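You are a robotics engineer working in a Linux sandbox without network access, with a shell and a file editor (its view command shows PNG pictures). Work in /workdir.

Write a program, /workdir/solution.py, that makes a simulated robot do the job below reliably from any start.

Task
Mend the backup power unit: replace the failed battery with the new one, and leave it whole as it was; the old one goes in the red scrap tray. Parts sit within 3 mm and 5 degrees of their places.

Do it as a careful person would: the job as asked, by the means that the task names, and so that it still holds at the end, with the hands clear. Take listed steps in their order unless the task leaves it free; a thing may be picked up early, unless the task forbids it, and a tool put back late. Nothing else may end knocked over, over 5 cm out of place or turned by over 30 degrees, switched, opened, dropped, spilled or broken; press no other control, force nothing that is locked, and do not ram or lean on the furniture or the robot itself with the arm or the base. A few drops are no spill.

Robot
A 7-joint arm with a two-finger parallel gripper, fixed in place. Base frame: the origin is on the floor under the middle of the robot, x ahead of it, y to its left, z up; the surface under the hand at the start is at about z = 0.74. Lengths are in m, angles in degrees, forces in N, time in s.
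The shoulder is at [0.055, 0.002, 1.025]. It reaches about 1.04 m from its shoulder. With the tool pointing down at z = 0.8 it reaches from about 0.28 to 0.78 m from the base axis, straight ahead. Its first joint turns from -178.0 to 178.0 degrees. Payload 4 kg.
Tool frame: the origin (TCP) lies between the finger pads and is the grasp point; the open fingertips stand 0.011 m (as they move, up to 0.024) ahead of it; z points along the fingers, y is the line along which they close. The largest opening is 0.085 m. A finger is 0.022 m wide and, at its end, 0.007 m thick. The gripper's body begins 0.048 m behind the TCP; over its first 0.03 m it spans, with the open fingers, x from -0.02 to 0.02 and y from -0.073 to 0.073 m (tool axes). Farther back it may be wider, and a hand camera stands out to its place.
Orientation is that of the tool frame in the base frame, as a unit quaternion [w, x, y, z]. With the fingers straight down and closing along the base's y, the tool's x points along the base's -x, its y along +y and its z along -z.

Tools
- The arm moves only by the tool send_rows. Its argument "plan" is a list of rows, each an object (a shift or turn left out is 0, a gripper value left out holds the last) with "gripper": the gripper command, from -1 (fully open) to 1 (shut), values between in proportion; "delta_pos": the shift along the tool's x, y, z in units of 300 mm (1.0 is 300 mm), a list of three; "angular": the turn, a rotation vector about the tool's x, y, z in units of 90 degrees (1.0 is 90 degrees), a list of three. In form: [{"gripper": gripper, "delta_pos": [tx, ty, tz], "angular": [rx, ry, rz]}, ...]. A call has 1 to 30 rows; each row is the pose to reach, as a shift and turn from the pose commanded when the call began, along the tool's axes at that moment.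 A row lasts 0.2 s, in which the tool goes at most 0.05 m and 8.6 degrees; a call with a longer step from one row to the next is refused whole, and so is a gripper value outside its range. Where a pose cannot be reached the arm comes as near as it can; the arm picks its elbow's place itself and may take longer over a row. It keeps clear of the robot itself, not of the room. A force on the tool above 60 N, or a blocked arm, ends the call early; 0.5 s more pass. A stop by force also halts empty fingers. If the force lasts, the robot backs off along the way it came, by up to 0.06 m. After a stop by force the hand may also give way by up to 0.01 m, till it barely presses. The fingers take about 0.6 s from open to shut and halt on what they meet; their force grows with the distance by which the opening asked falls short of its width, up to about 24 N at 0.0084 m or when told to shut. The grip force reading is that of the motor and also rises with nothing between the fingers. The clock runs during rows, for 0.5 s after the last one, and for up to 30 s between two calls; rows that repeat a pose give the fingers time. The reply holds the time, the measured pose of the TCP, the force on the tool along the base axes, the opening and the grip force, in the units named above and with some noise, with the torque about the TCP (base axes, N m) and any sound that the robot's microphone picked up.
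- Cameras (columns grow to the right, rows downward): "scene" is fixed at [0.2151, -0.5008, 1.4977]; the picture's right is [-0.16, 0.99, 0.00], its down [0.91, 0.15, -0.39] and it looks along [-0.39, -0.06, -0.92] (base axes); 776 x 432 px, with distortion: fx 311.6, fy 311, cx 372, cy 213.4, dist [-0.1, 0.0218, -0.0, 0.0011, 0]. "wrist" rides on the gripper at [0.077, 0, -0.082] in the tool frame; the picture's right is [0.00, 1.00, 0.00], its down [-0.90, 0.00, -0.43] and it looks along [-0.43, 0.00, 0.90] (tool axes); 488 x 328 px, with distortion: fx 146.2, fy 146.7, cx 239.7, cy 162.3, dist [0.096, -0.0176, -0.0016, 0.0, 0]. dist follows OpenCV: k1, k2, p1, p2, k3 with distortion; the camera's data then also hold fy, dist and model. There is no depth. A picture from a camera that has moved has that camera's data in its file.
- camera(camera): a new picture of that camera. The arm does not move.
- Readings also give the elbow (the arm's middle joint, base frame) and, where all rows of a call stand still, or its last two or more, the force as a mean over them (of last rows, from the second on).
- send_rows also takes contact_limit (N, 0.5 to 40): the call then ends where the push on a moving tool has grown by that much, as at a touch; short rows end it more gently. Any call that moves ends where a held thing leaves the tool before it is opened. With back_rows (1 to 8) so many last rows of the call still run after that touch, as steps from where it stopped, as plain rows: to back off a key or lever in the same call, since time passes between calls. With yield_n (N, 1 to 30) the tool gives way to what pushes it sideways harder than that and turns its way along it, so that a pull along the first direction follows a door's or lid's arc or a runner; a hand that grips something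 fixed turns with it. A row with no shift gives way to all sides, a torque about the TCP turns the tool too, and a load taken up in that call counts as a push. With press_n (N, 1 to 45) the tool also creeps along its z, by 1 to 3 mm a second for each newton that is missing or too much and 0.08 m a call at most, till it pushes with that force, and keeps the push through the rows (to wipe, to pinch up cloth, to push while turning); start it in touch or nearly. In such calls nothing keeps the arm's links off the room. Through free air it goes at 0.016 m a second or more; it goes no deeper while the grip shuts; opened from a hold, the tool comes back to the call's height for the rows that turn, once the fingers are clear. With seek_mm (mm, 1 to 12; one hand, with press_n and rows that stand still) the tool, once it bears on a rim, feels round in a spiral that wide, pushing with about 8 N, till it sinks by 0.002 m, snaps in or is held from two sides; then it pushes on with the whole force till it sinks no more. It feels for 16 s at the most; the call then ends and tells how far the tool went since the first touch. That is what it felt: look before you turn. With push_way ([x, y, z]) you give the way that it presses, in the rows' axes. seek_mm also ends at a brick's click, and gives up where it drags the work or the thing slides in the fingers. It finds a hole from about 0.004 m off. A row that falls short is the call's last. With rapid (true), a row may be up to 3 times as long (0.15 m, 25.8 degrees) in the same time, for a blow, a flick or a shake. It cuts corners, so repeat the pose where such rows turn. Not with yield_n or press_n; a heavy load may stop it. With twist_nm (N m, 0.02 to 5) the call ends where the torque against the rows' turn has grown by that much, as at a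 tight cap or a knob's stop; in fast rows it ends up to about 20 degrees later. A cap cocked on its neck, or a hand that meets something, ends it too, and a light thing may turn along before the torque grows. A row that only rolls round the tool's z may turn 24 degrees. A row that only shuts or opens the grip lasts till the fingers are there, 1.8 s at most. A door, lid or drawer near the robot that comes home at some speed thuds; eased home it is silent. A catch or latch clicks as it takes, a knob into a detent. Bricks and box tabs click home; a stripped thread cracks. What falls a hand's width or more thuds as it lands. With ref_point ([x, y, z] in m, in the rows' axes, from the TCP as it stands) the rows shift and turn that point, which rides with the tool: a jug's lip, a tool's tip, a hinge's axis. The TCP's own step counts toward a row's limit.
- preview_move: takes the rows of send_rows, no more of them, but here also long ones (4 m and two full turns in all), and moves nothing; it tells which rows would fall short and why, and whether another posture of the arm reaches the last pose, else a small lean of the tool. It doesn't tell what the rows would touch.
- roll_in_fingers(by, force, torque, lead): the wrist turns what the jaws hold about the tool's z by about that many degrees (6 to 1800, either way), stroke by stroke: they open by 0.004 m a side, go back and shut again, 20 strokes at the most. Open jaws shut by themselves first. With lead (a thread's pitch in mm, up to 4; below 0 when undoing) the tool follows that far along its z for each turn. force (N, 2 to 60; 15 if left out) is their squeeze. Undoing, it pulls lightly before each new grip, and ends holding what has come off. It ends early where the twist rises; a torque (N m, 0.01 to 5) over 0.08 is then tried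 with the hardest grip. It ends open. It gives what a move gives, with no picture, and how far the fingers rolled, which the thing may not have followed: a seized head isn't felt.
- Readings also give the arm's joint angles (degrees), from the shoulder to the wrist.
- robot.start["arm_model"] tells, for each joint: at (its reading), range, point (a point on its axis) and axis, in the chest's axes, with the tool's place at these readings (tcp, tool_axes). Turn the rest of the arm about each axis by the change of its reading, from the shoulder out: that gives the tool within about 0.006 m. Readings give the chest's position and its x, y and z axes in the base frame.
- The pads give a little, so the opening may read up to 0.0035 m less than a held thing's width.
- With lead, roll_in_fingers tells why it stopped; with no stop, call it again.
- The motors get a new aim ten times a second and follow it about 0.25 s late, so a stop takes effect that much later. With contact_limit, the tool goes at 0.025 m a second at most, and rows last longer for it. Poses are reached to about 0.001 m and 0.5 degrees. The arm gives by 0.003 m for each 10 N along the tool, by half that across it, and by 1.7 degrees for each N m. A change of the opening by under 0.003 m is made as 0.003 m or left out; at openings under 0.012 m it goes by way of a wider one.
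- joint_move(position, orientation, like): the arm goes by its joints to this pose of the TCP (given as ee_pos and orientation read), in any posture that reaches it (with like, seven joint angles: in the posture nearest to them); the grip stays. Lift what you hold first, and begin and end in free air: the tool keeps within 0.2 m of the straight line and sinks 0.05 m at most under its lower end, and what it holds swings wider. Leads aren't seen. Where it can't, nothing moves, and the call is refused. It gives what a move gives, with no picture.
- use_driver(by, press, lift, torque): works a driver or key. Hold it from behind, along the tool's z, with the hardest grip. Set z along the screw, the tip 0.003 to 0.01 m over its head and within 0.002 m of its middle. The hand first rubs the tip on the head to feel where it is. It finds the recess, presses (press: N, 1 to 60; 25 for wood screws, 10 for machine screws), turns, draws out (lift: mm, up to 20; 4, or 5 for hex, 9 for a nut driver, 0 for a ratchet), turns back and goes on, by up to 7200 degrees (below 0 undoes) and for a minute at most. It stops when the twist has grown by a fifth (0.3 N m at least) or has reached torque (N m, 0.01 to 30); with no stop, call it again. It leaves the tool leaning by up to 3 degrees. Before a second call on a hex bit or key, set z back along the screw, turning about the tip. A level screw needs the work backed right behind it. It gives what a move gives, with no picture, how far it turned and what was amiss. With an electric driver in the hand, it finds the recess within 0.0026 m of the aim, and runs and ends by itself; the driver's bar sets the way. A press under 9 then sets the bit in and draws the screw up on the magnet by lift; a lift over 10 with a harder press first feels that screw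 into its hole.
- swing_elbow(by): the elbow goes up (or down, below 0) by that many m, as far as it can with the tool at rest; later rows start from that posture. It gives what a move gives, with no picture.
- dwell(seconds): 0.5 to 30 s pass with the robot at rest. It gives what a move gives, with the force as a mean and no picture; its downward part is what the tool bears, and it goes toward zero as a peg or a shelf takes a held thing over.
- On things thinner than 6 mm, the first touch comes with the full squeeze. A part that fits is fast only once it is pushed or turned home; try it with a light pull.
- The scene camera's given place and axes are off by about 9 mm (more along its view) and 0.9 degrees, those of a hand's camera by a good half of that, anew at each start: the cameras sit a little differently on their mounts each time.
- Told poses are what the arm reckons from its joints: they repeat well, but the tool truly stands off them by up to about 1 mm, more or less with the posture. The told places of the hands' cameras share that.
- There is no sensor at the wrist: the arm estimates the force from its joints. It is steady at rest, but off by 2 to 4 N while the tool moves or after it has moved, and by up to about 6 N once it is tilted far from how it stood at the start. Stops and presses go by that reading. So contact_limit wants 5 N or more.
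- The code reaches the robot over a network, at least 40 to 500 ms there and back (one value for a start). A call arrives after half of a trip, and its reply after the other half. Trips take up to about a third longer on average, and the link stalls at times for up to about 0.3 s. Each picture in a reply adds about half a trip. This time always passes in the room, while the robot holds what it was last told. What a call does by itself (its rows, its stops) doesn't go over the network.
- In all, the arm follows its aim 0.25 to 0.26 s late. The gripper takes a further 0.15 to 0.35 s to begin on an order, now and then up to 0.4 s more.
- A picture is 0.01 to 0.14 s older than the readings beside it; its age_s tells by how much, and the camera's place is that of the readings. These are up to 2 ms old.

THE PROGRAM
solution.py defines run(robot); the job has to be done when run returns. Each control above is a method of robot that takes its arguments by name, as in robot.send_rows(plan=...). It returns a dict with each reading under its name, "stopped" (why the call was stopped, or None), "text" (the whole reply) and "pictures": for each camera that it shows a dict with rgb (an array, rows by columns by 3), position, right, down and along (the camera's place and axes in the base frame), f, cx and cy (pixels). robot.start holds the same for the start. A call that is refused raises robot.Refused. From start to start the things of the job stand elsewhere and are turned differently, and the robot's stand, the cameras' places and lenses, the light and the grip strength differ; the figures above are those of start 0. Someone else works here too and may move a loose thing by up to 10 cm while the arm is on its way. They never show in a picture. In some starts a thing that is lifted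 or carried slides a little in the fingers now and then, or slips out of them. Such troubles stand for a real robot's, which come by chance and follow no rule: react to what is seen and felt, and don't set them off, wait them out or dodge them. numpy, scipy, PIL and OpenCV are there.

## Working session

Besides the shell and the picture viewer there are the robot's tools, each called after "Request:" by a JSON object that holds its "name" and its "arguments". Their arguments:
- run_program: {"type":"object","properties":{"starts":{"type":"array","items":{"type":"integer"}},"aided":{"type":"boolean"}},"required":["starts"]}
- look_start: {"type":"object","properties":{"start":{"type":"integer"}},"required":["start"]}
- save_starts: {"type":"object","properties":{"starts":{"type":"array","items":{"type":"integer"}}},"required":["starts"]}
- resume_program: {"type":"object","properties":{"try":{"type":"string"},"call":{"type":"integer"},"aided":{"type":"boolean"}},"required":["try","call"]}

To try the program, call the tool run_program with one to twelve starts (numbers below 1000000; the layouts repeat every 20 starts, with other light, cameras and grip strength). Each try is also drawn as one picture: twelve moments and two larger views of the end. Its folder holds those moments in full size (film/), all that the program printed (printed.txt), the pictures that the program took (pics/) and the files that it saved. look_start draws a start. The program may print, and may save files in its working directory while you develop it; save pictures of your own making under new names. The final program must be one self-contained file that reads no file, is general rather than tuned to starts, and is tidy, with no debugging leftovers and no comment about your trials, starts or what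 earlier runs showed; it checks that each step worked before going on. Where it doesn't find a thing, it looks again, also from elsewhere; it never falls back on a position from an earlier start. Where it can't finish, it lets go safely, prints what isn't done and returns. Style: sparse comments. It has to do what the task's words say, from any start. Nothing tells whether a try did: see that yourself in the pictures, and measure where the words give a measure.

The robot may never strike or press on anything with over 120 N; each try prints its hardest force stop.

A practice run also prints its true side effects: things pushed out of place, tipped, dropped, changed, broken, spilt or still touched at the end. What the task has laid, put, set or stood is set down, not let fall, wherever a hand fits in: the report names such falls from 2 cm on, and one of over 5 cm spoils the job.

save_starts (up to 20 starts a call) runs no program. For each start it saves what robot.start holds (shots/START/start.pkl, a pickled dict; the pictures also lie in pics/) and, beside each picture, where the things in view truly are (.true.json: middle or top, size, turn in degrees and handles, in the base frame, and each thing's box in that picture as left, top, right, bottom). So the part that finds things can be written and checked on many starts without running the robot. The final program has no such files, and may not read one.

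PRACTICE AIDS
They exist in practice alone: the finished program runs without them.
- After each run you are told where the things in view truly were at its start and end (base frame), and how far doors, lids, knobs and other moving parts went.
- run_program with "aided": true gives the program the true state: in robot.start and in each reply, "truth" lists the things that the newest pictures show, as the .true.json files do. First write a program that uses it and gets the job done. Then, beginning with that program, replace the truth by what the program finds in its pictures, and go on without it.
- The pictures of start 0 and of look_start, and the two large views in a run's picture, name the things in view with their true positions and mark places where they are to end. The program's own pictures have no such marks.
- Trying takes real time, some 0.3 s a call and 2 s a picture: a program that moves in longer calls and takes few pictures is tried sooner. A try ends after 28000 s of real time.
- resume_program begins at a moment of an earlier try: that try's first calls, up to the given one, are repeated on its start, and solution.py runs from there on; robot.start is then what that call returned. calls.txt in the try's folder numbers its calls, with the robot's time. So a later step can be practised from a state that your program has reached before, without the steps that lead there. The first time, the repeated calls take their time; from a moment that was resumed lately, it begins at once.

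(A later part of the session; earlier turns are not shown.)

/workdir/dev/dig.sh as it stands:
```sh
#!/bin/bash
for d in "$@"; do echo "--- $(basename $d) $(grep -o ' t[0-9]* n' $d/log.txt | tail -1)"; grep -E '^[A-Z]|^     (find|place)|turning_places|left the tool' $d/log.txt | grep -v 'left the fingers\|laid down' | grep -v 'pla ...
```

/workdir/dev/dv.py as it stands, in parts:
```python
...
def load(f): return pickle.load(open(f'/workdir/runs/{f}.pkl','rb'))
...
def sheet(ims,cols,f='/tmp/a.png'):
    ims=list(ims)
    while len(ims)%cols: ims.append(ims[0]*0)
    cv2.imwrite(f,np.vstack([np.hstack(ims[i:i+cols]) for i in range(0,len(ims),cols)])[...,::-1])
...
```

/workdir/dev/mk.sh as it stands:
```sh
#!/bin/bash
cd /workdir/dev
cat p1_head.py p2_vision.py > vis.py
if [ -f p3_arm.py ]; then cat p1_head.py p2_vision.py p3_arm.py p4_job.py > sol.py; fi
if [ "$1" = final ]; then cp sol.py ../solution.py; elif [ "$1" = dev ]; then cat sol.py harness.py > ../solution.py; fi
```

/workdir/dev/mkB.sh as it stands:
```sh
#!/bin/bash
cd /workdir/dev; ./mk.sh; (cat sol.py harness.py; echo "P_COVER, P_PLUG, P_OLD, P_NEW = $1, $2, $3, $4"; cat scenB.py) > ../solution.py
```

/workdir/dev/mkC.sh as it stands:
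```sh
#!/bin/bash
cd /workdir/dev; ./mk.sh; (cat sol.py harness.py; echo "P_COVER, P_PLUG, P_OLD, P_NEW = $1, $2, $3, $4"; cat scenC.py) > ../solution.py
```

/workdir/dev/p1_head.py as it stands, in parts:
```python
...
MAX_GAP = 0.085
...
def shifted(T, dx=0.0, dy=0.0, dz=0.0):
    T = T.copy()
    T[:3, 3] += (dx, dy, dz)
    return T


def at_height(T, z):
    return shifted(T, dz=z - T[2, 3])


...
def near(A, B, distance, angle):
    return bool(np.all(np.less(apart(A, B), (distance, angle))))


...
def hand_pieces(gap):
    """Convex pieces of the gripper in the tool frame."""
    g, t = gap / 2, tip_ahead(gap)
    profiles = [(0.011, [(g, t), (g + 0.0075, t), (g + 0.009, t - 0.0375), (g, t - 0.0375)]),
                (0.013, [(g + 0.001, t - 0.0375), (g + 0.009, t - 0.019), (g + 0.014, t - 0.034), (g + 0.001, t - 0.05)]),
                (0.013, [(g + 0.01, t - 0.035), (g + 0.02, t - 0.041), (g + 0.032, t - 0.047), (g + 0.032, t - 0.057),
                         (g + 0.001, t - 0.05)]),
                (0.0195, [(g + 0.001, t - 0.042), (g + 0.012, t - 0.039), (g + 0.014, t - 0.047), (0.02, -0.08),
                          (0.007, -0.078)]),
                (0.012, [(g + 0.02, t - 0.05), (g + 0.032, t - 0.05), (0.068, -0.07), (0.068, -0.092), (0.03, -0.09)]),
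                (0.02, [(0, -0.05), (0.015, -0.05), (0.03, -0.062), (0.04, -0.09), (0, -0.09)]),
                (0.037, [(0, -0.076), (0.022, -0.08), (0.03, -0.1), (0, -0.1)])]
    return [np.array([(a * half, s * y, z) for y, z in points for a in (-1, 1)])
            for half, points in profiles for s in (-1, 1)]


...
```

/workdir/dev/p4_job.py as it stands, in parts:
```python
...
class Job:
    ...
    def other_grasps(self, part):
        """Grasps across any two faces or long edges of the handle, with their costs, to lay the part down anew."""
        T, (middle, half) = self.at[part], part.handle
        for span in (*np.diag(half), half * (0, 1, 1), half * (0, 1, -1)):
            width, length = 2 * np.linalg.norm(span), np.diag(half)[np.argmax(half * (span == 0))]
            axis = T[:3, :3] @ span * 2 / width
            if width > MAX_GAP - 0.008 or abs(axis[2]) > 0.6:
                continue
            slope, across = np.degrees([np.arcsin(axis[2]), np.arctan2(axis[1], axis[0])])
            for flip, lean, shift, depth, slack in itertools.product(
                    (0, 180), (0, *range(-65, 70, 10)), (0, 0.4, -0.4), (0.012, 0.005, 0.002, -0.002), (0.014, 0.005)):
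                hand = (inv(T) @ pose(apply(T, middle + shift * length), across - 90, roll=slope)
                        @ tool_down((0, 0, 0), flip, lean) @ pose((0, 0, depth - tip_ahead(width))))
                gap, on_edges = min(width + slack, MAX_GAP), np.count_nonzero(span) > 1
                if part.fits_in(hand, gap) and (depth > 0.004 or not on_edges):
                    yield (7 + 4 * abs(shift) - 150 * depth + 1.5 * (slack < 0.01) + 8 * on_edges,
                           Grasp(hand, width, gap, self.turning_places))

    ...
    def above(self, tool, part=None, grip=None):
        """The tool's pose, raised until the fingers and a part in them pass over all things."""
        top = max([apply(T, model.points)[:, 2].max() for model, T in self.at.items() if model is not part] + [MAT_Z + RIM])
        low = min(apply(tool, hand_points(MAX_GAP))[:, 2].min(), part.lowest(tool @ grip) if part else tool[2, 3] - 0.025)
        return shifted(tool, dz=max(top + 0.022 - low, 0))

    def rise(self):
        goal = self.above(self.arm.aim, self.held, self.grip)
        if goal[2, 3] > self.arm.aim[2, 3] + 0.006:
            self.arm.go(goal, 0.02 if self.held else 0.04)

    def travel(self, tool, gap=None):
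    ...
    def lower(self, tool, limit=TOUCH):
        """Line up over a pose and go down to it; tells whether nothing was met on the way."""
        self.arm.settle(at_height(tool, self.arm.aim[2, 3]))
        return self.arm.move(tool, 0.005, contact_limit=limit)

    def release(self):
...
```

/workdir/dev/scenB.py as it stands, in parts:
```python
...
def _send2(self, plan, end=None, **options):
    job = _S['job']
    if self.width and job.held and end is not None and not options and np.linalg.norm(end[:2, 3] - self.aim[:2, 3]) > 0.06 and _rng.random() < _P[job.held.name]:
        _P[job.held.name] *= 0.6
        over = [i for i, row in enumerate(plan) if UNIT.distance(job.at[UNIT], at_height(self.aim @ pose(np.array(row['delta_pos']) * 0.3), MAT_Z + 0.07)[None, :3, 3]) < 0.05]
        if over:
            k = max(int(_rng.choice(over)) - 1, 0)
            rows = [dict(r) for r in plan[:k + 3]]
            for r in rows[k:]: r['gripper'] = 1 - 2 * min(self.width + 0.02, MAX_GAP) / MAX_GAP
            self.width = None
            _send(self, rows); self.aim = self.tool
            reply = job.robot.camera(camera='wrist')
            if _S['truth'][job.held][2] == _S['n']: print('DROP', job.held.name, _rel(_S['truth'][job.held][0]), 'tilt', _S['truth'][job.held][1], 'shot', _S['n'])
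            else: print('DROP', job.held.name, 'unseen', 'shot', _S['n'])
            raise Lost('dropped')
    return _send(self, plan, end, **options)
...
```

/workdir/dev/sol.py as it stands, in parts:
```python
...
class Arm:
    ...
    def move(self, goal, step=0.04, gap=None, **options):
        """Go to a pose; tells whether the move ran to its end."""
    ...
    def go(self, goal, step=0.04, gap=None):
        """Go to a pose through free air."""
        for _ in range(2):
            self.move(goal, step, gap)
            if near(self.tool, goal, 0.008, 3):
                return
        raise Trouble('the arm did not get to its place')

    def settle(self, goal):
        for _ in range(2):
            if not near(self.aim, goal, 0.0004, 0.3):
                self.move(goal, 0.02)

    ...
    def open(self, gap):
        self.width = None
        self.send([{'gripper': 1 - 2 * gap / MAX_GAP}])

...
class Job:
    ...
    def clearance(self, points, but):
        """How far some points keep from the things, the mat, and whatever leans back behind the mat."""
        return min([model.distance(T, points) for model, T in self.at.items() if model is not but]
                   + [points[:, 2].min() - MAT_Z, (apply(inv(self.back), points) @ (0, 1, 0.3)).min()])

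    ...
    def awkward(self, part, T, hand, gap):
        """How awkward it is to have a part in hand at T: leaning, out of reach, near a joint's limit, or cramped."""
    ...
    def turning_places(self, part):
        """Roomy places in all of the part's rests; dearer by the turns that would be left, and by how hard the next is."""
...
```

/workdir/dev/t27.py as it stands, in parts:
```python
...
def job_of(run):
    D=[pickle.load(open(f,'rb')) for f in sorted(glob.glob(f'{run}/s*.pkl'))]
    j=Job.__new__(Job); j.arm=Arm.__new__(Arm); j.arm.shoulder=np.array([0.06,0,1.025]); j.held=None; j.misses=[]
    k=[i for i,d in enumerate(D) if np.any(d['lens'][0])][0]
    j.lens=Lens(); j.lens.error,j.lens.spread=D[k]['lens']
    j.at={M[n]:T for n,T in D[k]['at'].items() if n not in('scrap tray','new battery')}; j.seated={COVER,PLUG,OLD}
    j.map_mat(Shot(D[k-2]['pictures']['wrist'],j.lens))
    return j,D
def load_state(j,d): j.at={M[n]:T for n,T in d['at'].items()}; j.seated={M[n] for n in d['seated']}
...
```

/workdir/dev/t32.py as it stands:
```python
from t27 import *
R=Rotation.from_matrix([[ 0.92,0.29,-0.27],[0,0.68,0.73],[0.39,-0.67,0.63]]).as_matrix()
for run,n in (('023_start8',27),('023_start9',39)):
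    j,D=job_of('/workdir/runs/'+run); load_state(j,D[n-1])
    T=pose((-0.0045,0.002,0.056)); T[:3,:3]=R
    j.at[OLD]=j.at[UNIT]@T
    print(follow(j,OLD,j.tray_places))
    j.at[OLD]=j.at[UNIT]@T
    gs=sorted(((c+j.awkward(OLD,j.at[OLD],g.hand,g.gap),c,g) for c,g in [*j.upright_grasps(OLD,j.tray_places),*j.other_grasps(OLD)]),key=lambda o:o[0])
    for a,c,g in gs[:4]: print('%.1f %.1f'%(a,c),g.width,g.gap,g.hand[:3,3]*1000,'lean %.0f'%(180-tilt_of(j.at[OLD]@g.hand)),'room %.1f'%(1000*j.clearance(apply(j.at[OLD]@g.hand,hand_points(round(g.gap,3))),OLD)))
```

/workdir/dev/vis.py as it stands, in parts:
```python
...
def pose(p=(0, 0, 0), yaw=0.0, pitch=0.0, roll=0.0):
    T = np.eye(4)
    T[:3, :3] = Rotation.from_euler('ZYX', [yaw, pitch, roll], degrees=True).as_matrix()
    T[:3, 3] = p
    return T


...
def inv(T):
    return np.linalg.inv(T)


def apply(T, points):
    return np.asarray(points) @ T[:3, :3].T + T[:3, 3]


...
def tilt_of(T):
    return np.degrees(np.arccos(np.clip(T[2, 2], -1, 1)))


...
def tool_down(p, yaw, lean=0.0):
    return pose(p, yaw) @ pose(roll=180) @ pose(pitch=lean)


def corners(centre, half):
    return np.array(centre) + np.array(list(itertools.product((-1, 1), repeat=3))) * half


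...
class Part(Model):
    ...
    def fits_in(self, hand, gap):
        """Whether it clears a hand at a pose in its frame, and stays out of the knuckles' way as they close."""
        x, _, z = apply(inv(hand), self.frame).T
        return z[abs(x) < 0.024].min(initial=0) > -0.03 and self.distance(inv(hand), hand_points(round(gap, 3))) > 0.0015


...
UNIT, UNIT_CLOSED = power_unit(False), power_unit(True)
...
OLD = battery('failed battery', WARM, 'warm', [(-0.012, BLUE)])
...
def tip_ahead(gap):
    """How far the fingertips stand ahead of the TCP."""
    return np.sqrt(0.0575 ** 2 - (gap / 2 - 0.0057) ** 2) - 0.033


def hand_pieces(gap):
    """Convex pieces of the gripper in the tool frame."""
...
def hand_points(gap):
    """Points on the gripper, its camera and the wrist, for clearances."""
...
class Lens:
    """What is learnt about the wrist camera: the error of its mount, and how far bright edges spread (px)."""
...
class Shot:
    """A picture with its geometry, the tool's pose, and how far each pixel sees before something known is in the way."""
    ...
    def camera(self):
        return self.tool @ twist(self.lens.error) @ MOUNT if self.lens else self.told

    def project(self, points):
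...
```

```bash
cd /workdir/dev; cat > t35.py <<'E'
from t27 import *
R=Rotation.from_matrix([[ 0.92,0.29,-0.27],[0,0.68,0.73],[0.39,-0.67,0.63]]).as_matrix()
j,D=job_of('/workdir/runs/023_start8'); load_state(j,D[26])
T=pose((-0.0045,0.002,0.056)); T[:3,:3]=R; T=j.at[OLD]=j.at[UNIT]@T
half=OLD.handle[1]; out=[]
for k in (1,2):
    axis=T[:3,k]; slope,across=np.degrees([np.arcsin(axis[2]),np.arctan2(axis[1],axis[0])]); width=2*half[k]
    for flip,lean,shift,depth in itertools.product((0,180),range(-60,61,10),(0,0.4,0.6,0.8),(0.012,0.005,-0.002,-0.008,-0.012)):
        hand=inv(T)@pose(apply(T,(shift*half[0],0,0)),across-90,roll=slope)@tool_down((0,0,0),flip,lean)@pose((0,0,depth-tip_ahead(width)))
        gap=width+0.012; tool=T@hand
        if not OLD.fits_in(hand,gap): continue
        room=min(j.clearance(apply(tool@pose((0,0,-b)),hand_points(round(gap,3))),OLD) for b in (0,0.01,0.02))
        out.append((room,k,flip,lean,shift,depth,180-tilt_of(tool),slope,j.awkward(OLD,T,hand,gap)))
for o in sorted([o for o in out if o[0]>0.002],key=lambda o:(-o[5],o[-1]))[:25]: print('room %.1f k%d flip%d lean%d shift%.1f depth%.3f L%.0f slope%.0f c%.1f'%(o[0]*1000,*o[1:]))
E
python3 t35.py
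```

```text
(no output)
```

```bash
cd /workdir/dev; sed -i 's/for o in sorted(\[o for o in out if o\[0\]>0.002\],key=lambda o:(-o\[5\],o\[-1\]))\[:25\]/print(len(out))\nfor o in sorted(out,key=lambda o:-o[0])[:12]/' t35.py; python3 t35.py
```

```text
982
room -2.9 k1 flip0 lean0 shift0.8 depth-0.008 L42 slope-42 c48.0
room -2.9 k1 flip180 lean0 shift0.8 depth-0.008 L42 slope-42 c48.0
room -3.4 k1 flip0 lean30 shift0.6 depth-0.012 L50 slope-42 c75.4
room -3.4 k1 flip180 lean-30 shift0.6 depth-0.012 L50 slope-42 c75.4
room -3.4 k1 flip0 lean30 shift0.4 depth-0.012 L50 slope-42 c75.1
room -3.4 k1 flip180 lean-30 shift0.4 depth-0.012 L50 slope-42 c75.1
room -3.4 k1 flip0 lean10 shift0.8 depth-0.008 L43 slope-42 c65.7
room -3.4 k1 flip180 lean-10 shift0.8 depth-0.008 L43 slope-42 c65.7
room -3.4 k1 flip0 lean30 shift0.0 depth-0.012 L50 slope-42 c74.5
room -3.4 k1 flip180 lean-30 shift0.0 depth-0.012 L50 slope-42 c74.5
room -3.5 k1 flip0 lean-10 shift0.6 depth-0.012 L43 slope-42 c53.4
room -3.5 k1 flip180 lean10 shift0.6 depth-0.012 L43 slope-42 c56.5
```

```bash
cd /workdir/dev; cat scenD.py | head -40; grep -n "shot" ../runs/024_start10/log.txt | sed -n 17,22p | cut -c1-40
```

```text
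# ======== scenario: collect views of parts that have fallen awkwardly ========
def _run(robot):
    rng = np.random.default_rng()
    job = Job(robot)
    job.survey()
    def drop(part, places, xy, yaw=0.0, dz=0.0):
        job.pick(part, places)
        T = job.at[UNIT] @ pose((*xy, 0), yaw) @ part.home @ inv(job.grip)
        job.travel(T)
        job.arm.go(shifted(job.arm.aim, dz=dz))
        lost = level(job.arm.tool @ job.grip)
        job.arm.open(job.grasp.gap); job.held = None; job.at[part] = lost
        n = _S['n'] + 1
        for turn in (-135, -65, 0, 65, 135):
            way = np.radians(job.arm.azimuth(lost) + turn)
            job.look_over(lost[:3, 3] + 0.04 * (turn != 0) * np.array([np.cos(way), np.sin(way), 0]), 0.17, turn)
        G, tilt, _ = _S['truth'][part]
        print('CASE', part.name, n, _rel(G), 'tilt', tilt)
        job.at[part] = G
        return G, tilt
    def safe(f):
        try: return f()
        except Trouble as e: print('scenario trouble', e); raise GiveUp('x')
    kind = rng.integers(4)
    if kind == 0:
        G, tilt = drop(COVER, job.parking, (rng.uniform(-0.02, 0.02), rng.uniform(0.058, 0.095)), rng.uniform(-15, 15))
        if tilt < 5: job.transfer(COVER, job.parking)
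        else: job.at[COVER] = job.at[UNIT] @ pose((0, 0.085, 0.05), roll=-70)
    else:
        job.transfer(COVER, job.parking)
    if kind in (0, 1, 2):
        drop(PLUG, job.parking, (rng.uniform(0, 1) ** 2 * 0.02 * rng.choice([-1, 1]), rng.uniform(0, 1) ** 2 * 0.03), rng.uniform(-15, 15), -rng.uniform(0, 0.01))
    else:
        job.transfer(PLUG, job.parking)
        drop(OLD, job.tray_places, (rng.choice([rng.uniform(0.02, 0.06), rng.uniform(0.15, 0.2)]), rng.uniform(-0.01, 0.01)), rng.uniform(-5, 5))
    drop(NEW, job.home_place, (rng.uniform(-0.11, -0.072), rng.uniform(-0.02, 0.02)), rng.uniform(-40, 40))
76:DROP failed battery (-3.6 1.5 56.0 y0
81:  #50 shot 17 [ 0.12 -0.06  0.03] [-0
83:  #52 shot 18 [-0.6   0.31  0.09] [-0
85:  #54 shot 19 [-0.12  0.06 -0.25] [-0
87:  #56 shot 20 [-0.25 -0.05 -0.18] [-0
90:  #58 shot 21 [-0.33 -0.14  0.06] [-0
```

```bash
cd /workdir; cat > solution.py <<'E'
import numpy as np
def run(robot):
    z0=robot.start['ee_pos'][2]
    def mv(d,g=None,n=1,**k):
        rows=[{'delta_pos':list(np.array(d)*(i+1)/n/300)} for i in range(n)]
        if g is not None:
            for r in rows: r['gripper']=1-2*g/85
        r=robot.send_rows(plan=rows+rows[-1:],**k)
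        print('%.1f'%(152.8+(r['ee_pos'][2]-z0)*1000),np.round(np.array(r['ee_pos'][:2])*1000,1),r['contact_force'],r['finger_gap'],r['grasp_force'],(r['stopped'] or '')[:30]); return r
    mv((5,1.0,0),78)
    mv((0,0,58),n=4); robot.camera(camera='wrist')
    for i in range(9):
        r=mv((0,0,2))
        if r['contact_force'][2]>12: break
    robot.camera(camera='wrist')
    mv((0,0,0),0); robot.camera(camera='wrist')
    mv((0,0,-40),n=8); robot.camera(camera='wrist')
    mv((0,0,-40),n=4); robot.camera(camera='wrist')
E
```

```text
(no output)
```

Request:
{"name": "resume_program", "arguments": {"try": "024_start10", "call": 65, "aided": true}}

```text
start 10: the program ran to its end; ended at 162 s after 19 calls; force stops 0; side effects: none; picture: runs/025_start10/film.png
truly, at the start (base frame, m): new battery middle [0.341, -0.513, 0.772], turned 97.0 degrees; battery cover middle [0.484, -0.414, 0.83], turned -135.0 degrees; red scrap tray top [0.663, -0.236, 0.75], turned 45.0 degrees; green job board middle [0.47, -0.371, 0.743], turned -135.0 degrees; backup power unit middle [0.511, -0.387, 0.784], turned -135.0 degrees
truly, at the end (base frame, m): new battery middle [0.341, -0.513, 0.772], turned 97.0 degrees; battery link plug middle [0.34, -0.367, 0.757], turned -135.0 degrees; battery cover middle [0.445, -0.262, 0.76], turned -135.0 degrees; failed battery middle [0.478, -0.416, 0.802], turned -135.0 degrees; red scrap tray top [0.663, -0.236, 0.75], turned 45.0 degrees; backup power unit middle [0.511, -0.387, 0.784], turned -135.0 degrees; green job board middle [0.47, -0.371, 0.743], turned -135.0 degrees; backup power leaflet middle [0.74, -0.507, 0.873], turned -134.0 degrees; red scrap tray middle [0.663, -0.236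, 0.758], turned -135.0 degrees
153.5 [ 494.6 -402. ] [1.4, 0.2, -0.7] 0.0785 0.2 
94.7 [ 494.8 -402.1] [0.0, 0.5, 0.5] 0.0785 0.1 
92.8 [ 494.9 -402.1] [0.3, 0.4, 0.5] 0.0785 0.1 
91.0 [ 494.9 -402.4] [0.2, 0.2, 0.8] 0.0785 0.0 
89.0 [ 494.7 -402.4] [0.4, 0.2, 0.8] 0.0785 0.1 
87.1 [ 494.8 -402.2] [0.2, 0.2, 0.7] 0.0785 0.0 
84.9 [ 494.6 -402.2] [0.7, -0.3, 0.8] 0.0785 0.0 
83.2 [ 494.8 -402.3] [0.4, -0.7, 1.4] 0.0785 0.6 
83.0 [ 494.9 -402.4] [-0.8, 0.3, 4.2] 0.0785 0.4 
82.9 [ 494.9 -402.4] [0.3, 0.1, 6.9] 0.0787 1.8 
82.7 [ 495.  -402.6] [-0.4, 0.5, 9.9] 0.0792 2.4 
84.5 [ 494.5 -401.3] [1.1, 0.5, 1.1] 0.0677 40.7 stopped in row 1: the held thi
116.0 [ 491.3 -399.9] [-3.8, 2.2, 9.0] 0.0211 17.4 stopped in row 6: the held thi
145.6 [ 493.1 -399.4] [1.5, -1.1, 0.1] 0.0 33.3 stopped in row 4: the held thi
```

```bash
cd /workdir/runs/025_start10; ls pics | head -20; python3 - <<'E'
import cv2,glob,numpy as np
fs=sorted(glob.glob('pics/*wrist.png'))[-5:]
ims=[cv2.resize(cv2.imread(f)[60:280,110:370],None,fx=1.5,fy=1.5,interpolation=cv2.INTER_CUBIC) for f in fs[:4]]
cv2.imwrite('/tmp/a.png',np.clip(np.hstack(ims)*1.4,0,255).astype(np.uint8))
E
```

```text
085_wrist.json
085_wrist.png
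096_wrist.json
096_wrist.png
098_wrist.json
098_wrist.png
101_wrist.json
101_wrist.png
103_wrist.json
103_wrist.png
```

View /tmp/a.png

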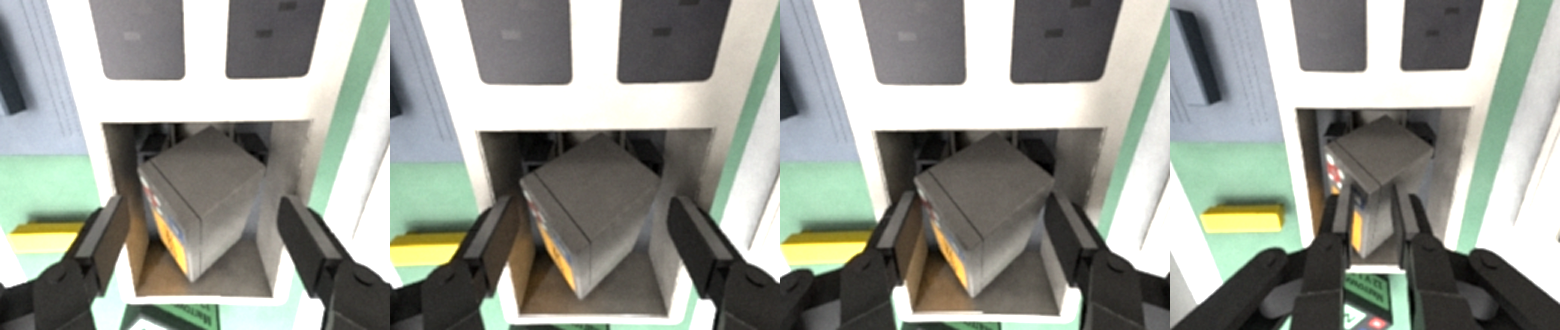

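```bash
cd /workdir/dev; cat > t36.py <<'E'
from dv import *
d=load('024_start10/s021'); L=Lens(); L.error,L.spread=d['lens']; U=d['at']['power unit']
d2=load('024_start10/s025'); B=d2['at']['failed battery']
p=json.load(open('/workdir/runs/025_start10/pics/098_wrist.json')); p['rgb']=cv2.imread('/workdir/runs/025_start10/pics/098_wrist.png')[...,::-1]
s=Shot(p,L,0.0792); print((inv(U)@s.tool)[:3,3]*1000, np.round(inv(U)@B,3))
sc=6; im=cv2.resize(np.clip(s.rgb*1.3,0,255).astype(np.uint8),None,fx=sc,fy=sc,interpolation=cv2.INTER_CUBIC); raw=im.copy()
def box(T,c,h,col):
    P=apply(T,corners(c,h))
    for i in range(8):
        for b in (1,2,4):
            if not i&b:
                q=s.project(np.linspace(P[i],P[i|b],8)); cv2.polylines(im,[np.round((q+.5)*sc).astype(np.int32)],False,col,1)
for c,h in UNIT.boxes[[0,3,6,7,10]]: box(U,c,h,(0,0,255))
box(B,*OLD.boxes[0],(255,0,0))
for pc in hand_pieces(0.0792)[:4]:
    hull=cv2.convexHull(np.round((s.project(apply(s.tool,pc))+.5)*sc).astype(np.int32)); cv2.polylines(im,[hull],True,(0,255,0),1)
sheet([a[130*sc:290*sc,150*sc:330*sc] for a in (raw,im)],2)
E
python3 t36.py
```

```text
[17.44  1.59 84.69] [[ 0.92  0.31 -0.26 -0.01]
 [-0.    0.64  0.77  0.  ]
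 [ 0.4  -0.7   0.58  0.06]
 [ 0.    0.    0.    1.  ]]
```

View /tmp/a.png

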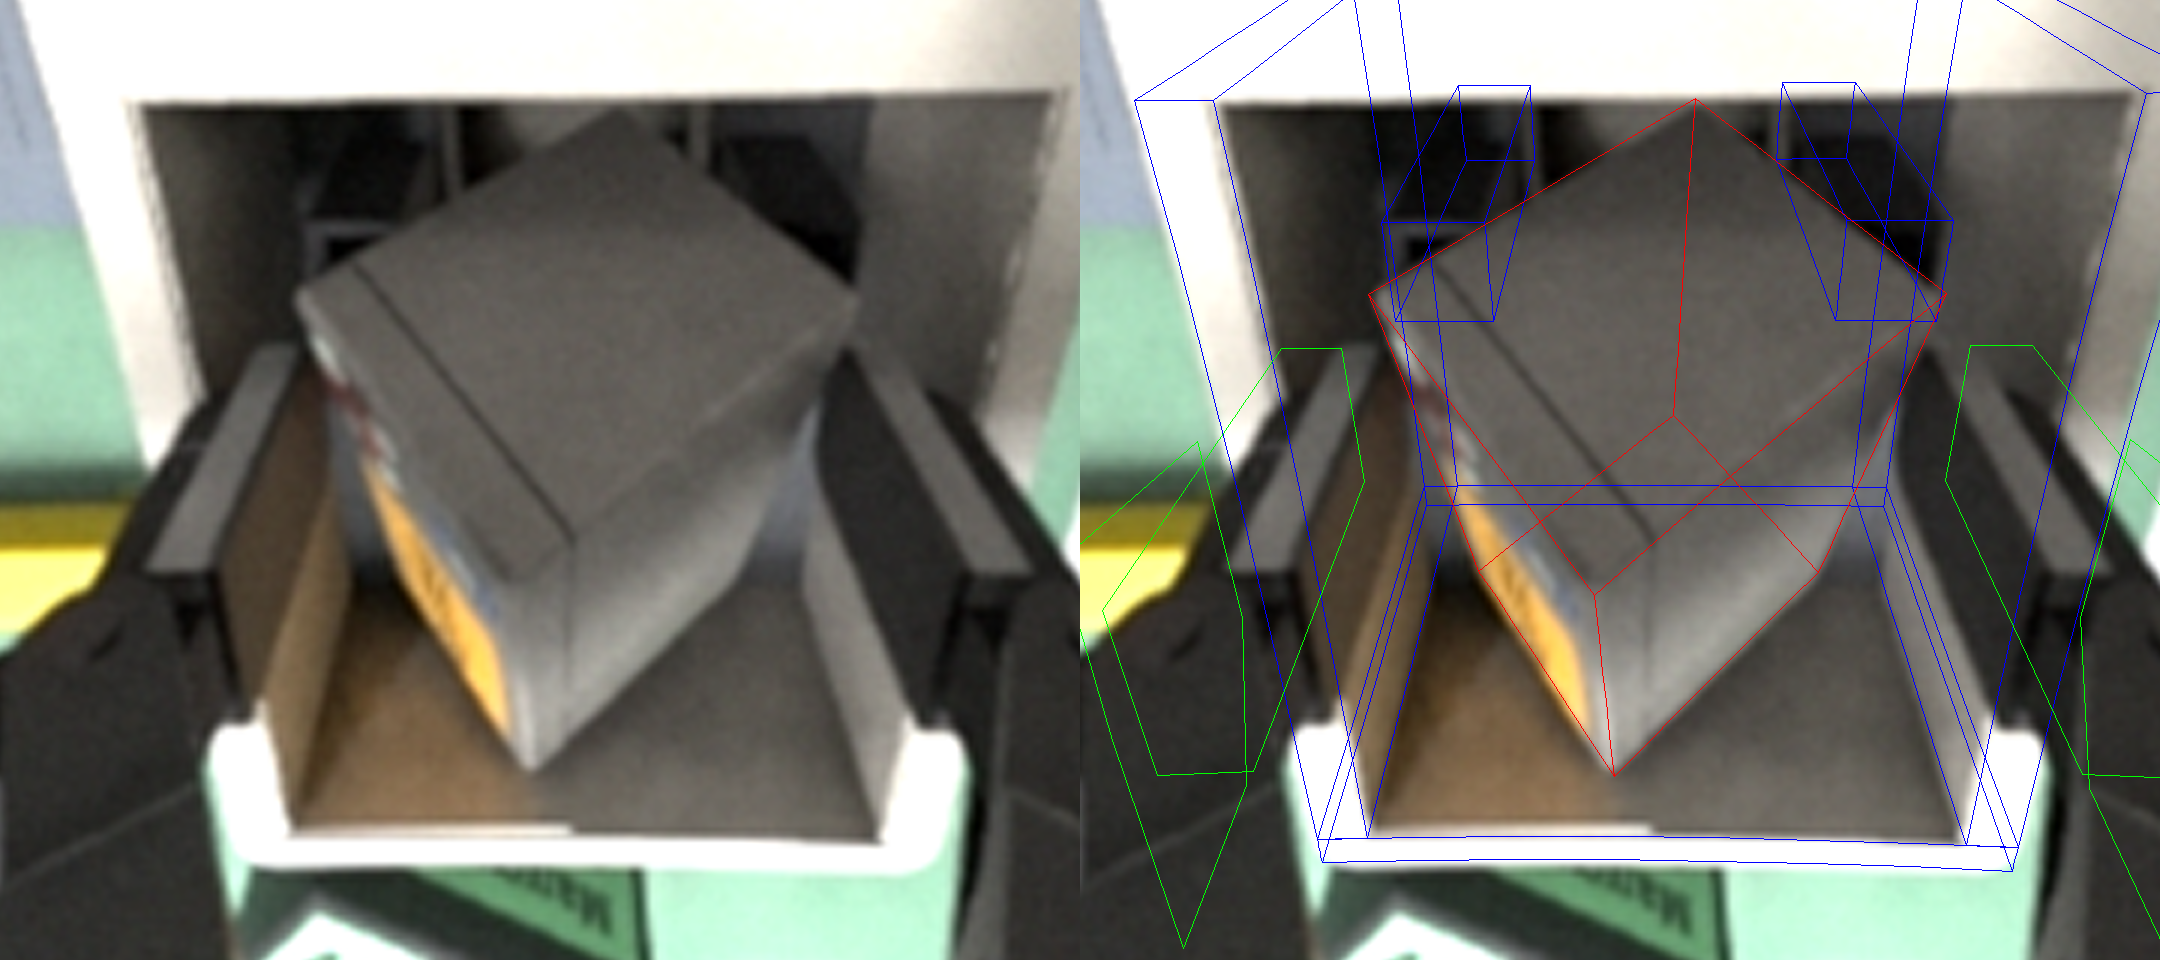

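```bash
cd /workdir; cat > solution.py <<'E'
import numpy as np
def run(robot):
    z0=robot.start['ee_pos'][2]
    def mv(d,g=None,n=1,**k):
        rows=[{'delta_pos':list(np.array(d)*(i+1)/n/300)} for i in range(n)]
        if g is not None:
            for r in rows: r['gripper']=1-2*g/85
        r=robot.send_rows(plan=rows+rows[-1:],**k)
        t=[t for t in robot.camera(camera='wrist')['truth'] if 'failed' in t['name'] and 'centre' in t]
        print('%.1f'%(152.8+(r['ee_pos'][2]-z0)*1000),r['contact_force'],(r['stopped'] or '')[:20],t and (t[0]['centre'],t[0]['tilt'])); return r
    mv((8,-38,0),0,n=5)
    mv((0,0,36),n=4)
    for i in range(6):
        r=mv((0,10,0),n=2,contact_limit=15)
    mv((0,0,-50),85,n=4)
E
```

```text
(no output)
```

Request:
{"name": "resume_program", "arguments": {"try": "024_start10", "call": 65, "aided": true}}

```text
start 10: the program ran to its end; ended at 159 s after 18 calls; force stops 0; side effects: none; picture: runs/026_start10/film.png
truly, at the start (base frame, m): new battery middle [0.341, -0.513, 0.772], turned 97.0 degrees; battery cover middle [0.484, -0.414, 0.83], turned -135.0 degrees; red scrap tray top [0.663, -0.236, 0.75], turned 45.0 degrees; green job board middle [0.47, -0.371, 0.743], turned -135.0 degrees; backup power unit middle [0.511, -0.387, 0.784], turned -135.0 degrees
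truly, at the end (base frame, m): new battery middle [0.341, -0.514, 0.772], turned 97.0 degrees; battery link plug middle [0.34, -0.367, 0.757], turned -135.0 degrees; battery cover middle [0.446, -0.262, 0.76], turned -135.0 degrees; failed battery middle [0.479, -0.416, 0.802], turned -135.0 degrees; red scrap tray top [0.663, -0.236, 0.75], turned 45.0 degrees; backup power unit middle [0.511, -0.387, 0.784], turned -135.0 degrees; green job board middle [0.47, -0.371, 0.743], turned -135.0 degrees; backup power leaflet middle [0.74, -0.507, 0.873], turned -134.0 degrees; red scrap tray middle [0.663, -0.236, 0.758], turned -135.0 degrees
153.4 [1.6, 0.4, 0.1]  ([0.479, -0.417, 0.802], 55)
117.3 [0.5, 0.7, 0.1]  ([0.479, -0.417, 0.802], 55)
117.2 [0.2, 0.2, 0.3]  ([0.479, -0.417, 0.802], 55)
117.9 [-3.9, 4.5, 3.6]  ([0.479, -0.417, 0.802], 54)
123.5 [-7.0, 11.3, 13.3]  ([0.478, -0.415, 0.806], 46)
129.5 [-6.5, 10.6, 20.5]  ([0.478, -0.415, 0.815], 32)
133.3 [-1.7, 7.5, 23.9]  ([0.481, -0.418, 0.823], 15)
135.1 [0.4, 4.3, 24.5]  ([0.484, -0.423, 0.827], 6)
167.5 [1.9, 0.5, -0.7]  ([0.479, -0.416, 0.802], 53)
```

```bash
cd /workdir; cat > solution.py <<'E'
import numpy as np
def run(robot):
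    z0=robot.start['ee_pos'][2]
    def mv(d,g=None,n=1,**k):
        rows=[{'delta_pos':list(np.array(d)*(i+1)/n/300)} for i in range(n)]
        if g is not None:
            for r in rows: r['gripper']=1-2*g/85
        r=robot.send_rows(plan=rows+rows[-1:],**k)
        t=[t for t in robot.camera(camera='wrist')['truth'] if 'failed' in t['name'] and 'centre' in t]
        print('%.1f'%(152.8+(r['ee_pos'][2]-z0)*1000),r['contact_force'],r['finger_gap'],(r['stopped'] or '')[:20],t and (t[0]['centre'],t[0]['tilt'])); return r
    mv((18,0.7,0),75,n=2)
    mv((0,0,62),n=6)
    for i in range(5):
        r=mv((0,0,3))
        if r['contact_force'][2]>6: break
    mv((0,0,0),0)
    mv((0,0,-30),n=6)
    mv((0,0,-60),n=6)
E
```

```text
(no output)
```

Request:
{"name": "resume_program", "arguments": {"try": "024_start10", "call": 65, "aided": true}}

```text
start 10: the program ran to its end; ended at 159 s after 18 calls; force stops 0; side effects: ups failed is still touched; picture: runs/027_start10/film.png
truly, at the start (base frame, m): new battery middle [0.341, -0.513, 0.772], turned 97.0 degrees; battery cover middle [0.484, -0.414, 0.83], turned -135.0 degrees; red scrap tray top [0.663, -0.236, 0.75], turned 45.0 degrees; green job board middle [0.47, -0.371, 0.743], turned -135.0 degrees; backup power unit middle [0.511, -0.387, 0.784], turned -135.0 degrees
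truly, at the end (base frame, m): new battery middle [0.341, -0.513, 0.772], turned 97.0 degrees; battery link plug middle [0.34, -0.367, 0.757], turned -135.0 degrees; battery cover middle [0.445, -0.262, 0.76], turned -135.0 degrees; failed battery middle [0.479, -0.418, 0.888], turned -135.0 degrees; red scrap tray top [0.663, -0.236, 0.75], turned 45.0 degrees; backup power unit middle [0.511, -0.387, 0.784], turned -135.0 degrees; green job board middle [0.47, -0.371, 0.743], turned -135.0 degrees; backup power leaflet middle [0.74, -0.507, 0.873], turned -134.0 degrees; red scrap tray middle [0.663, -0.236, 0.758], turned -135.0 degrees
153.5 [1.1, -0.6, -0.1] 0.0751  ([0.479, -0.417, 0.802], 55)
91.4 [0.8, 0.3, 0.1] 0.0751  ([0.479, -0.417, 0.802], 55)
88.2 [1.0, 0.8, 0.2] 0.0751  ([0.479, -0.417, 0.802], 55)
85.1 [1.2, 1.0, 0.4] 0.0751  ([0.479, -0.417, 0.802], 55)
84.0 [0.8, 1.1, 3.2] 0.0751  ([0.479, -0.417, 0.802], 55)
83.9 [1.0, 1.5, 6.7] 0.0756  ([0.479, -0.417, 0.802], 55)
82.5 [-0.7, 2.2, 5.6] 0.0677  ([0.479, -0.417, 0.802], 54)
109.0 [1.1, 0.5, -5.4] 0.0677  ([0.478, -0.418, 0.828], 54)
169.1 [1.4, -0.1, -5.3] 0.0677  ([0.479, -0.418, 0.889], 54)
```

```bash
cd /workdir/dev; grep -A8 "grasp .26.67 -0.    7.27" ../runs/024_start11/log.txt | cut -c1-190; grep -B22 "grasp .26.67 -0.    7.27" ../runs/024_start11/log.txt | grep -v shot | cut -c1-150 | head -18
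```

```text
     grasp [26.67 -0.    7.27] (256.9 124.0 75.2 y175.6 t-45.0) w43/57 c0.9 turning_places 3.5s
  #261 t886 n2  (210.6 124.9 170.0 y175.9 t-0.1) F [-0.1, 0.0, 0.7] gap 0.0573 0.1 j3 9 j7 -130  
  #262 t887 n3  (257.0 123.8 143.5 y175.9 t-0.1) F [-0.9, -1.4, 1.0] gap 0.0573 0.0 j3 9 j7 -134  
  #263 t889 n7  (256.4 124.0 143.7 y175.7 t-45.0) F [-1.6, -2.3, 0.7] gap 0.0573 0.2 [  16   69   18   35   10  115 -142]  
  #264 t893 n15 cont=12 (256.2 124.2 75.2 y175.7 t-45.0) F [-1.6, -1.0, 0.7] gap 0.0573 0.1 [  16   73   17   37    8  108 -144]  
  #265 t895 n1  (256.2 124.6 75.6 y175.7 t-44.9) F [-3.1, -0.5, 0.3] gap 0.0432 43.3 [  16   73   18   38    8  108 -145]  
  #266 t898 n7  (256.5 124.1 108.7 y175.8 t-44.9) F [-1.7, -2.6, -4.5] gap 0.0432 43.4 [  16   71   18   36    8  111 -143]  
The failed battery is laid down to be taken anew.
== lay failed battery
  #243 t821 n2  (12.1 3.5 171.6 y-179.3 t-0.4) F [-1.6, -0.8, -5.1] gap 0.0672 42.4 j3 6 j7 -100  
  #244 t826 n23  (195.3 83.5 172.3 y-16.7 t-0.3) F [-1.7, -0.4, -4.2] gap 0.0672 43.3 j3 -37 j7 17  
  #245 t829 n10  (258.6 135.6 172.8 y49.9 t-0.1) F [-2.1, -2.3, -4.5] gap 0.0672 43.0 j3 -53 j7 66  
  #246 t832 n10  (258.1 135.1 172.5 y50.0 t-66.1) F [-1.7, -1.1, -5.4] gap 0.0672 42.8 [ 18  58 -22  79  68 102  34]  
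     grip good 0.35/6 dev 0.46 [18.8   0.63 23.14] [-179.72   23.73  130.33] (249.3 124.6 146.7 y-180.0 t89.9) err(0.8 0.2 0.7 y-133.2 T90) !!!
  #248 t838 n22 cont=9 (258.7 135.4 74.7 y49.6 t-66.4) F [-1.4, -1.1, 3.6] gap 0.0672 43.0 [ 19  68 -21  78  69  97  26]  
  #249 t841 n1  (258.5 135.3 74.6 y49.5 t-66.4) F [-1.7, -0.1, 0.1] gap 0.0729 0.1 [ 19  68 -20  78  69  97  26]  
  #250 t843 n4  (258.3 136.0 179.1 y49.9 t-66.4) F [-2.4, -0.8, 0.0] gap 0.0729 0.1 [ 19  57 -22  79  68 102  34]  
== locate failed battery
  #251 t846 n10  (258.5 135.8 178.7 y49.6 t-0.2) F [-3.0, -0.7, 0.2] gap 0.0852 0.1 j3 -51 j7 67  
  #252 t848 n7  (251.2 164.1 170.1 y92.4 t-0.2) F [0.8, -2.4, -0.7] gap 0.0852 0.1 j3 -62 j7 100  
  #253 t849 n2  (251.2 164.1 170.1 y92.3 t-0.2) F [0.7, -2.3, -0.6] gap 0.0852 0.1 j3 -62 j7 100  
  #255 t853 n12  (289.7 131.1 169.4 y13.0 t-0.3) F [-2.0, -0.9, 0.0] gap 0.0852 0.1 j3 -41 j7 34  
  #257 t858 n17  (243.1 85.7 169.5 y-104.0 t-0.1) F [-0.5, -0.5, 0.4] gap 0.0852 0.0 j3 -11 j7 -60  
  #259 t862 n12  (210.8 125.2 169.7 y175.8 t-0.1) F [-0.8, -0.1, 0.8] gap 0.0852 0.0 j3 9 j7 -130  
     find failed battery True 17.7s good 0.82/67 dev 0.21 (249.7 124.6 48.5 y-4.4 t90.0) t90 true (249.2 124.3 48.0 y-79.8 t0.0) T90 d0.7
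== pick failed battery
     grasp [26.67 -0.    7.27] (256.9 124.0 75.2 y175.6 t-45.0) w43/57 c0.9 turning_places 3.5s
```

```bash
cd /workdir/dev; python3 - <<'E'
s=open('p1_head.py').read()
s=s.replace("(0.013, [(g + 0.001, t - 0.0375), (g + 0.009, t - 0.019), (g + 0.014, t - 0.034), (g + 0.001, t - 0.05)]),",
            "(0.013, [(g + 0.001, t - 0.0375), (g + 0.0115, t - 0.007), (g + 0.014, t - 0.034), (g, t - 0.05)]),")
open('p1_head.py','w').write(s)
s=open('p4_job.py').read()
s=s.replace('''            for flip, lean, shift, depth, slack in itertools.product(
                    (0, 180), (0, *range(-65, 70, 10)), (0, 0.4, -0.4), (0.012, 0.005, 0.002, -0.002), (0.014, 0.005)):
''','''            on_edges = np.count_nonzero(span) > 1
            for flip, lean, shift, depth, slack in itertools.product(
                    (0, 180), (0, *range(-65, 70, 10)), (0, 0.4, -0.4, 0.75, -0.75),
                    (0.012, 0.005, 0.002) if on_edges else (0.012, 0.005, 0.002, -0.002), (0.014, 0.006)):
''')
s=s.replace('''                gap, on_edges = min(width + slack, MAX_GAP), np.count_nonzero(span) > 1
                if part.fits_in(hand, gap) and (depth > 0.004 or not on_edges):
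                    yield (7 + 4 * abs(shift) -''','''                gap = min(width + slack, MAX_GAP)
                if part.fits_in(hand, gap):
                    yield (7 + 10 * shift ** 2 -''')
s=s.replace('''    def rise(self):
        goal = self.above(self.arm.aim, self.held, self.grip)
        if goal[2, 3] > self.arm.aim[2, 3] + 0.006:
            self.arm.go(goal, 0.02 if self.held else 0.04)
''','''    def drawn_up(self, tool, z):
        """The tool's pose, brought to a height: plumb with a load, else the steepest way along the pads."""
        way = (0, 0, 1) - (not self.held) * tool[2, 1] * tool[:3, 1]
        return shifted(tool, *way * (z - tool[2, 3]) / way[2])

    def rise(self):
        z = self.above(self.arm.aim, self.held, self.grip)[2, 3]
        if z > self.arm.aim[2, 3] + 0.006:
            self.arm.go(self.drawn_up(self.arm.aim, z), 0.02 if self.held else 0.04)
''')
s=s.replace('''        self.arm.settle(at_height(tool, self.arm.aim[2, 3]))
        return self.arm.move(tool, 0.005, contact_limit=limit)
''','''        self.arm.settle(self.drawn_up(tool, self.arm.aim[2, 3]))
        return self.arm.move(tool, 0.005, contact_limit=limit) and near(self.arm.tool, tool, 0.004, 3)
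''')
open('p4_job.py','w').write(s)
E
./mk.sh; python3 t32.py; export OMP_NUM_THREADS=1 OPENBLAS_NUM_THREADS=1; (python3 t27.py 0 > /tmp/o0 &  python3 t27.py 1 > /tmp/o1; wait); cat /tmp/o0 /tmp/o1 | grep link | sed 's/ c/ /g; s/\.[0-9]//g'
```

```text
('(-4,2)t51 [w67 L6/62 c3.6/2.2 7s](200,125)t90 [w43 L35/55 c0.2/1.5 3s](-250,125)t0 [w43 L14/14 c0.0/0.0 0s]', np.float64(3.633993231425887))
25.3 21.8 0.06747592163134936 0.07347592163134936 [ 41.12 -11.13   9.2 ] lean 6 room 1.4
25.3 21.8 0.06747592163134936 0.07347592163134936 [ 41.12 -11.13   9.2 ] lean 6 room 1.4
25.4 21.8 0.06747592163134936 0.07347592163134936 [ 42.36 -10.77   8.9 ] lean 3 room 1.4
25.4 21.8 0.06747592163134936 0.07347592163134936 [ 42.36 -10.77   8.9 ] lean 3 room 1.4
('(-4,2)t51 [w67 L6/62 c3.6/2.2 8s](200,125)t90 [w43 L55/35 c1.4/0.2 3s](250,125)t0 [w43 L0/0 c0.0/0.0 0s]', np.float64(3.6339932283254783))
25.3 21.8 0.06747592163134936 0.07347592163134936 [ 41.12 -11.13   9.2 ] lean 6 room 1.4
25.3 21.8 0.06747592163134936 0.07347592163134936 [ 41.12 -11.13   9.2 ] lean 6 room 1.4
25.4 21.8 0.06747592163134936 0.07347592163134936 [ 42.36 -10.77   8.9 ] lean 3 room 1.4
25.4 21.8 0.06747592163134936 0.07347592163134936 [ 42.36 -10.77   8.9 ] lean 3 room 1.4
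0 link  (21,7)t2 [w22 L2/0 0/0 1s]
11 link  (14,16)t16 [w22 L16/0 0/0 1s]
13 link  (3,9)t94 [w14 L4/0 0/0 5s](231,125)t90 [w74 L35/55 0/1 5s](231,125)t0 [w22 L0/0 0/0 1s]
2 link  (21,7)t91 [w14 L1/0 0/0 5s](381,165)t90 [w74 L45/45 0/0 5s](231,165)t0 [w22 L0/0 0/0 1s]
5 link  (21,15)t87 [w74 L47/42 1/0 4s](231,165)t0 [w22 L0/0 0/0 1s]
7 link  (1,5)t92 [w14 L2/0 0/0 6s](-269,125)t90 [w74 L35/55 0/1 5s](331,165)t0 [w22 L0/0 0/0 1s]
10 link  (24,1)t92 [w14 L2/0 0/0 5s](-269,125)t90 [w74 L55/35 1/0 5s](281,165)t0 [w22 L0/0 0/0 1s]
12 link  (49,-1)t12 [w74 L0/12 7/0 5s](231,165)t0 [w22 L0/0 0/0 1s]
15 link  (30,7)t3 [w22 L3/0 0/0 1s]
3 link  (5,5)t180 [w22 L0/0 0/0 10s](381,165)t180 [w74 L45/45 0/0 7s](381,165)t90 [w74 L35/55 0/1 5s](381,165)t0 [w22 L0/0 0/0 1s]
6 link  (31,1)t1 [w22 L6/6 0/0 1s]
9 link  (27,11)t1 [w22 L1/0 0/0 1s]
```

```bash
cd /workdir/dev; sed -i 's/_P\[job.held.name\] \*= 0.6/_P[job.held.name] *= 0.1/' scenB.py; ./mkB.sh 0 0 1 0.8; cat > dig2.sh <<'E'
#!/bin/bash
for d in "$@"; do ./dig.sh $d | grep -v "^find .* True.* d[0-2]\.[0-9]$" | grep -v '^place' | sed 's/turning_places.*//; s/^grasp \[[^]]*\]/G/; s/ is not where the hand came down/ blocked/; s/ shot [0-9]*//' | cut -c1-110 | head -${N:-14} | tr '\n' '|'; echo; done
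E
chmod +x dig2.sh
```

```text
(no output)
```

Request:
{"name": "run_program", "arguments": {"starts": [9,10,11,12], "aided": true}}

```text
start 9: the program ran to its end; ended at 266 s after 151 calls; force stops 0; side effects: none; picture: runs/028_start9/film.png
truly, at the start (base frame, m): new battery middle [0.247, -0.417, 0.772], turned 77.0 degrees; battery cover middle [0.448, -0.308, 0.83], turned -135.0 degrees; red scrap tray top [0.627, -0.13, 0.75], turned 45.0 degrees; red scrap tray middle [0.627, -0.13, 0.758], turned -135.0 degrees; backup power unit middle [0.475, -0.281, 0.784], turned -135.0 degrees; green job board middle [0.435, -0.265, 0.743], turned -135.0 degrees
truly, at the end (base frame, m): battery cover middle [0.448, -0.308, 0.83], turned -135.0 degrees; failed battery middle [0.627, -0.129, 0.776], turned -135.0 degrees; red scrap tray top [0.627, -0.13, 0.75], turned 45.0 degrees; backup power unit middle [0.476, -0.281, 0.784], turned -135.0 degrees; green job board middle [0.435, -0.265, 0.743], turned -135.0 degrees; backup power leaflet middle [0.648, -0.498, 0.873], turned -141.0 degrees; red scrap tray middle [0.627, -0.13, 0.758], turned -135.0 degrees
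The battery is replaced and the unit is whole again.

start 10: the program ran to its end; ended at 363 s after 182 calls; force stops 0; side effects: none; picture: runs/028_start10/film.png
truly, at the start (base frame, m): new battery middle [0.341, -0.513, 0.772], turned 97.0 degrees; battery cover middle [0.484, -0.414, 0.83], turned -135.0 degrees; red scrap tray top [0.663, -0.236, 0.75], turned 45.0 degrees; green job board middle [0.47, -0.371, 0.743], turned -135.0 degrees; backup power unit middle [0.511, -0.387, 0.784], turned -135.0 degrees
truly, at the end (base frame, m): battery cover middle [0.484, -0.415, 0.83], turned -135.0 degrees; failed battery middle [0.663, -0.236, 0.776], turned 45.0 degrees; red scrap tray top [0.663, -0.236, 0.75], turned 45.0 degrees; backup power unit middle [0.511, -0.387, 0.784], turned -135.0 degrees; green job board middle [0.47, -0.371, 0.743], turned -135.0 degrees; backup power leaflet middle [0.74, -0.507, 0.873], turned -134.0 degrees; red scrap tray middle [0.663, -0.236, 0.758], turned -135.0 degrees
The battery is replaced and the unit is whole again.

start 11: the program ran to its end; ended at 542 s after 226 calls; force stops 0; side effects: none; picture: runs/028_start11/film.png
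truly, at the start (base frame, m): new battery middle [0.33, -0.47, 0.772], turned -98.0 degrees; battery cover middle [0.484, -0.273, 0.83], turned -135.0 degrees; red scrap tray top [0.663, -0.094, 0.75], turned 45.0 degrees; backup power unit middle [0.511, -0.246, 0.784], turned -135.0 degrees; green job board middle [0.47, -0.23, 0.743], turned -135.0 degrees; backup power leaflet middle [0.638, -0.482, 0.873], turned -138.0 degrees
truly, at the end (base frame, m): battery cover middle [0.484, -0.273, 0.83], turned -135.0 degrees; failed battery middle [0.662, -0.093, 0.776], turned -135.0 degrees; red scrap tray top [0.663, -0.094, 0.75], turned 45.0 degrees; backup power unit middle [0.511, -0.246, 0.784], turned -135.0 degrees; green job board middle [0.47, -0.23, 0.743], turned -135.0 degrees; backup power leaflet middle [0.638, -0.482, 0.873], turned -138.0 degrees; red scrap tray middle [0.663, -0.094, 0.758], turned -135.0 degrees
The battery is replaced and the unit is whole again.

start 12: the program ran to its end; ended at 309 s after 166 calls; force stops 0; side effects: none; picture: runs/028_start12/film.png
truly, at the start (base frame, m): new battery middle [0.281, -0.429, 0.772], turned -142.0 degrees; battery cover middle [0.484, -0.273, 0.83], turned -135.0 degrees; red scrap tray top [0.663, -0.094, 0.75], turned 45.0 degrees; backup power unit middle [0.511, -0.246, 0.784], turned -135.0 degrees; red scrap tray middle [0.663, -0.094, 0.758], turned -135.0 degrees; green job board middle [0.47, -0.23, 0.743], turned -135.0 degrees
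truly, at the end (base frame, m): battery cover middle [0.484, -0.273, 0.83], turned -135.0 degrees; failed battery middle [0.661, -0.093, 0.776], turned -135.0 degrees; red scrap tray top [0.663, -0.094, 0.75], turned 45.0 degrees; backup power unit middle [0.511, -0.246, 0.784], turned -135.0 degrees; green job board middle [0.47, -0.23, 0.743], turned -135.0 degrees; backup power leaflet middle [0.753, -0.415, 0.873], turned -147.0 degrees; red scrap tray middle [0.663, -0.094, 0.758], turned -135.0 degrees
The battery is replaced and the unit is whole again.
```

```bash
cd /workdir/dev; N=20 ./dig2.sh ../runs/028_*; cp p1_head.py p1_head.v6; cp p2_vision.py p2_vision.v6; cp p4_job.py p4_job.v6; ./mkC.sh 0.5 0.5 0.8 0.8
```

```text
--- 028_start10  t363 n|DROP failed (289 3 52 y-175 t0) tilt 90|find failed True 8.7s good 0.61/32 (289 3 48 y147 t90) t90 true (289 3 52 y-175 t0) T90 d3.5|G (289 3 67 y57 t0) w52/66 c0 |TA: the fingers missed the failed.|G (288 3 70 y-121 t-0) w52/66 c0 |G (-308 125 75 y-0 t-45) w43/57 c0 |The is replaced and the unit is whole again.|
--- 028_start11  t542 n|DROP failed (130 -16 102 y0 t0) tilt 0|DROP new (-206 -36 26 y-178 t0) tilt 180|G (-195 -35 40 y-178 t-35) w43/57 c0 |G (-286 84 58 y-0 t-55) w43/57 c1 |TA: the plug blocked.|The is replaced and the unit is whole again.|
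--- 028_start12  t309 n|DROP failed (94 -15 102 y0 t0) tilt 0|DROP new (-191 6 26 y-6 t0) tilt 0|The is replaced and the unit is whole again.|
--- 028_start9  t266 n|DROP failed (85 -14 102 y1 t0) tilt 0|DROP new (-110 16 26 y-71 t0) tilt 0|The is replaced and the unit is whole again.|
```

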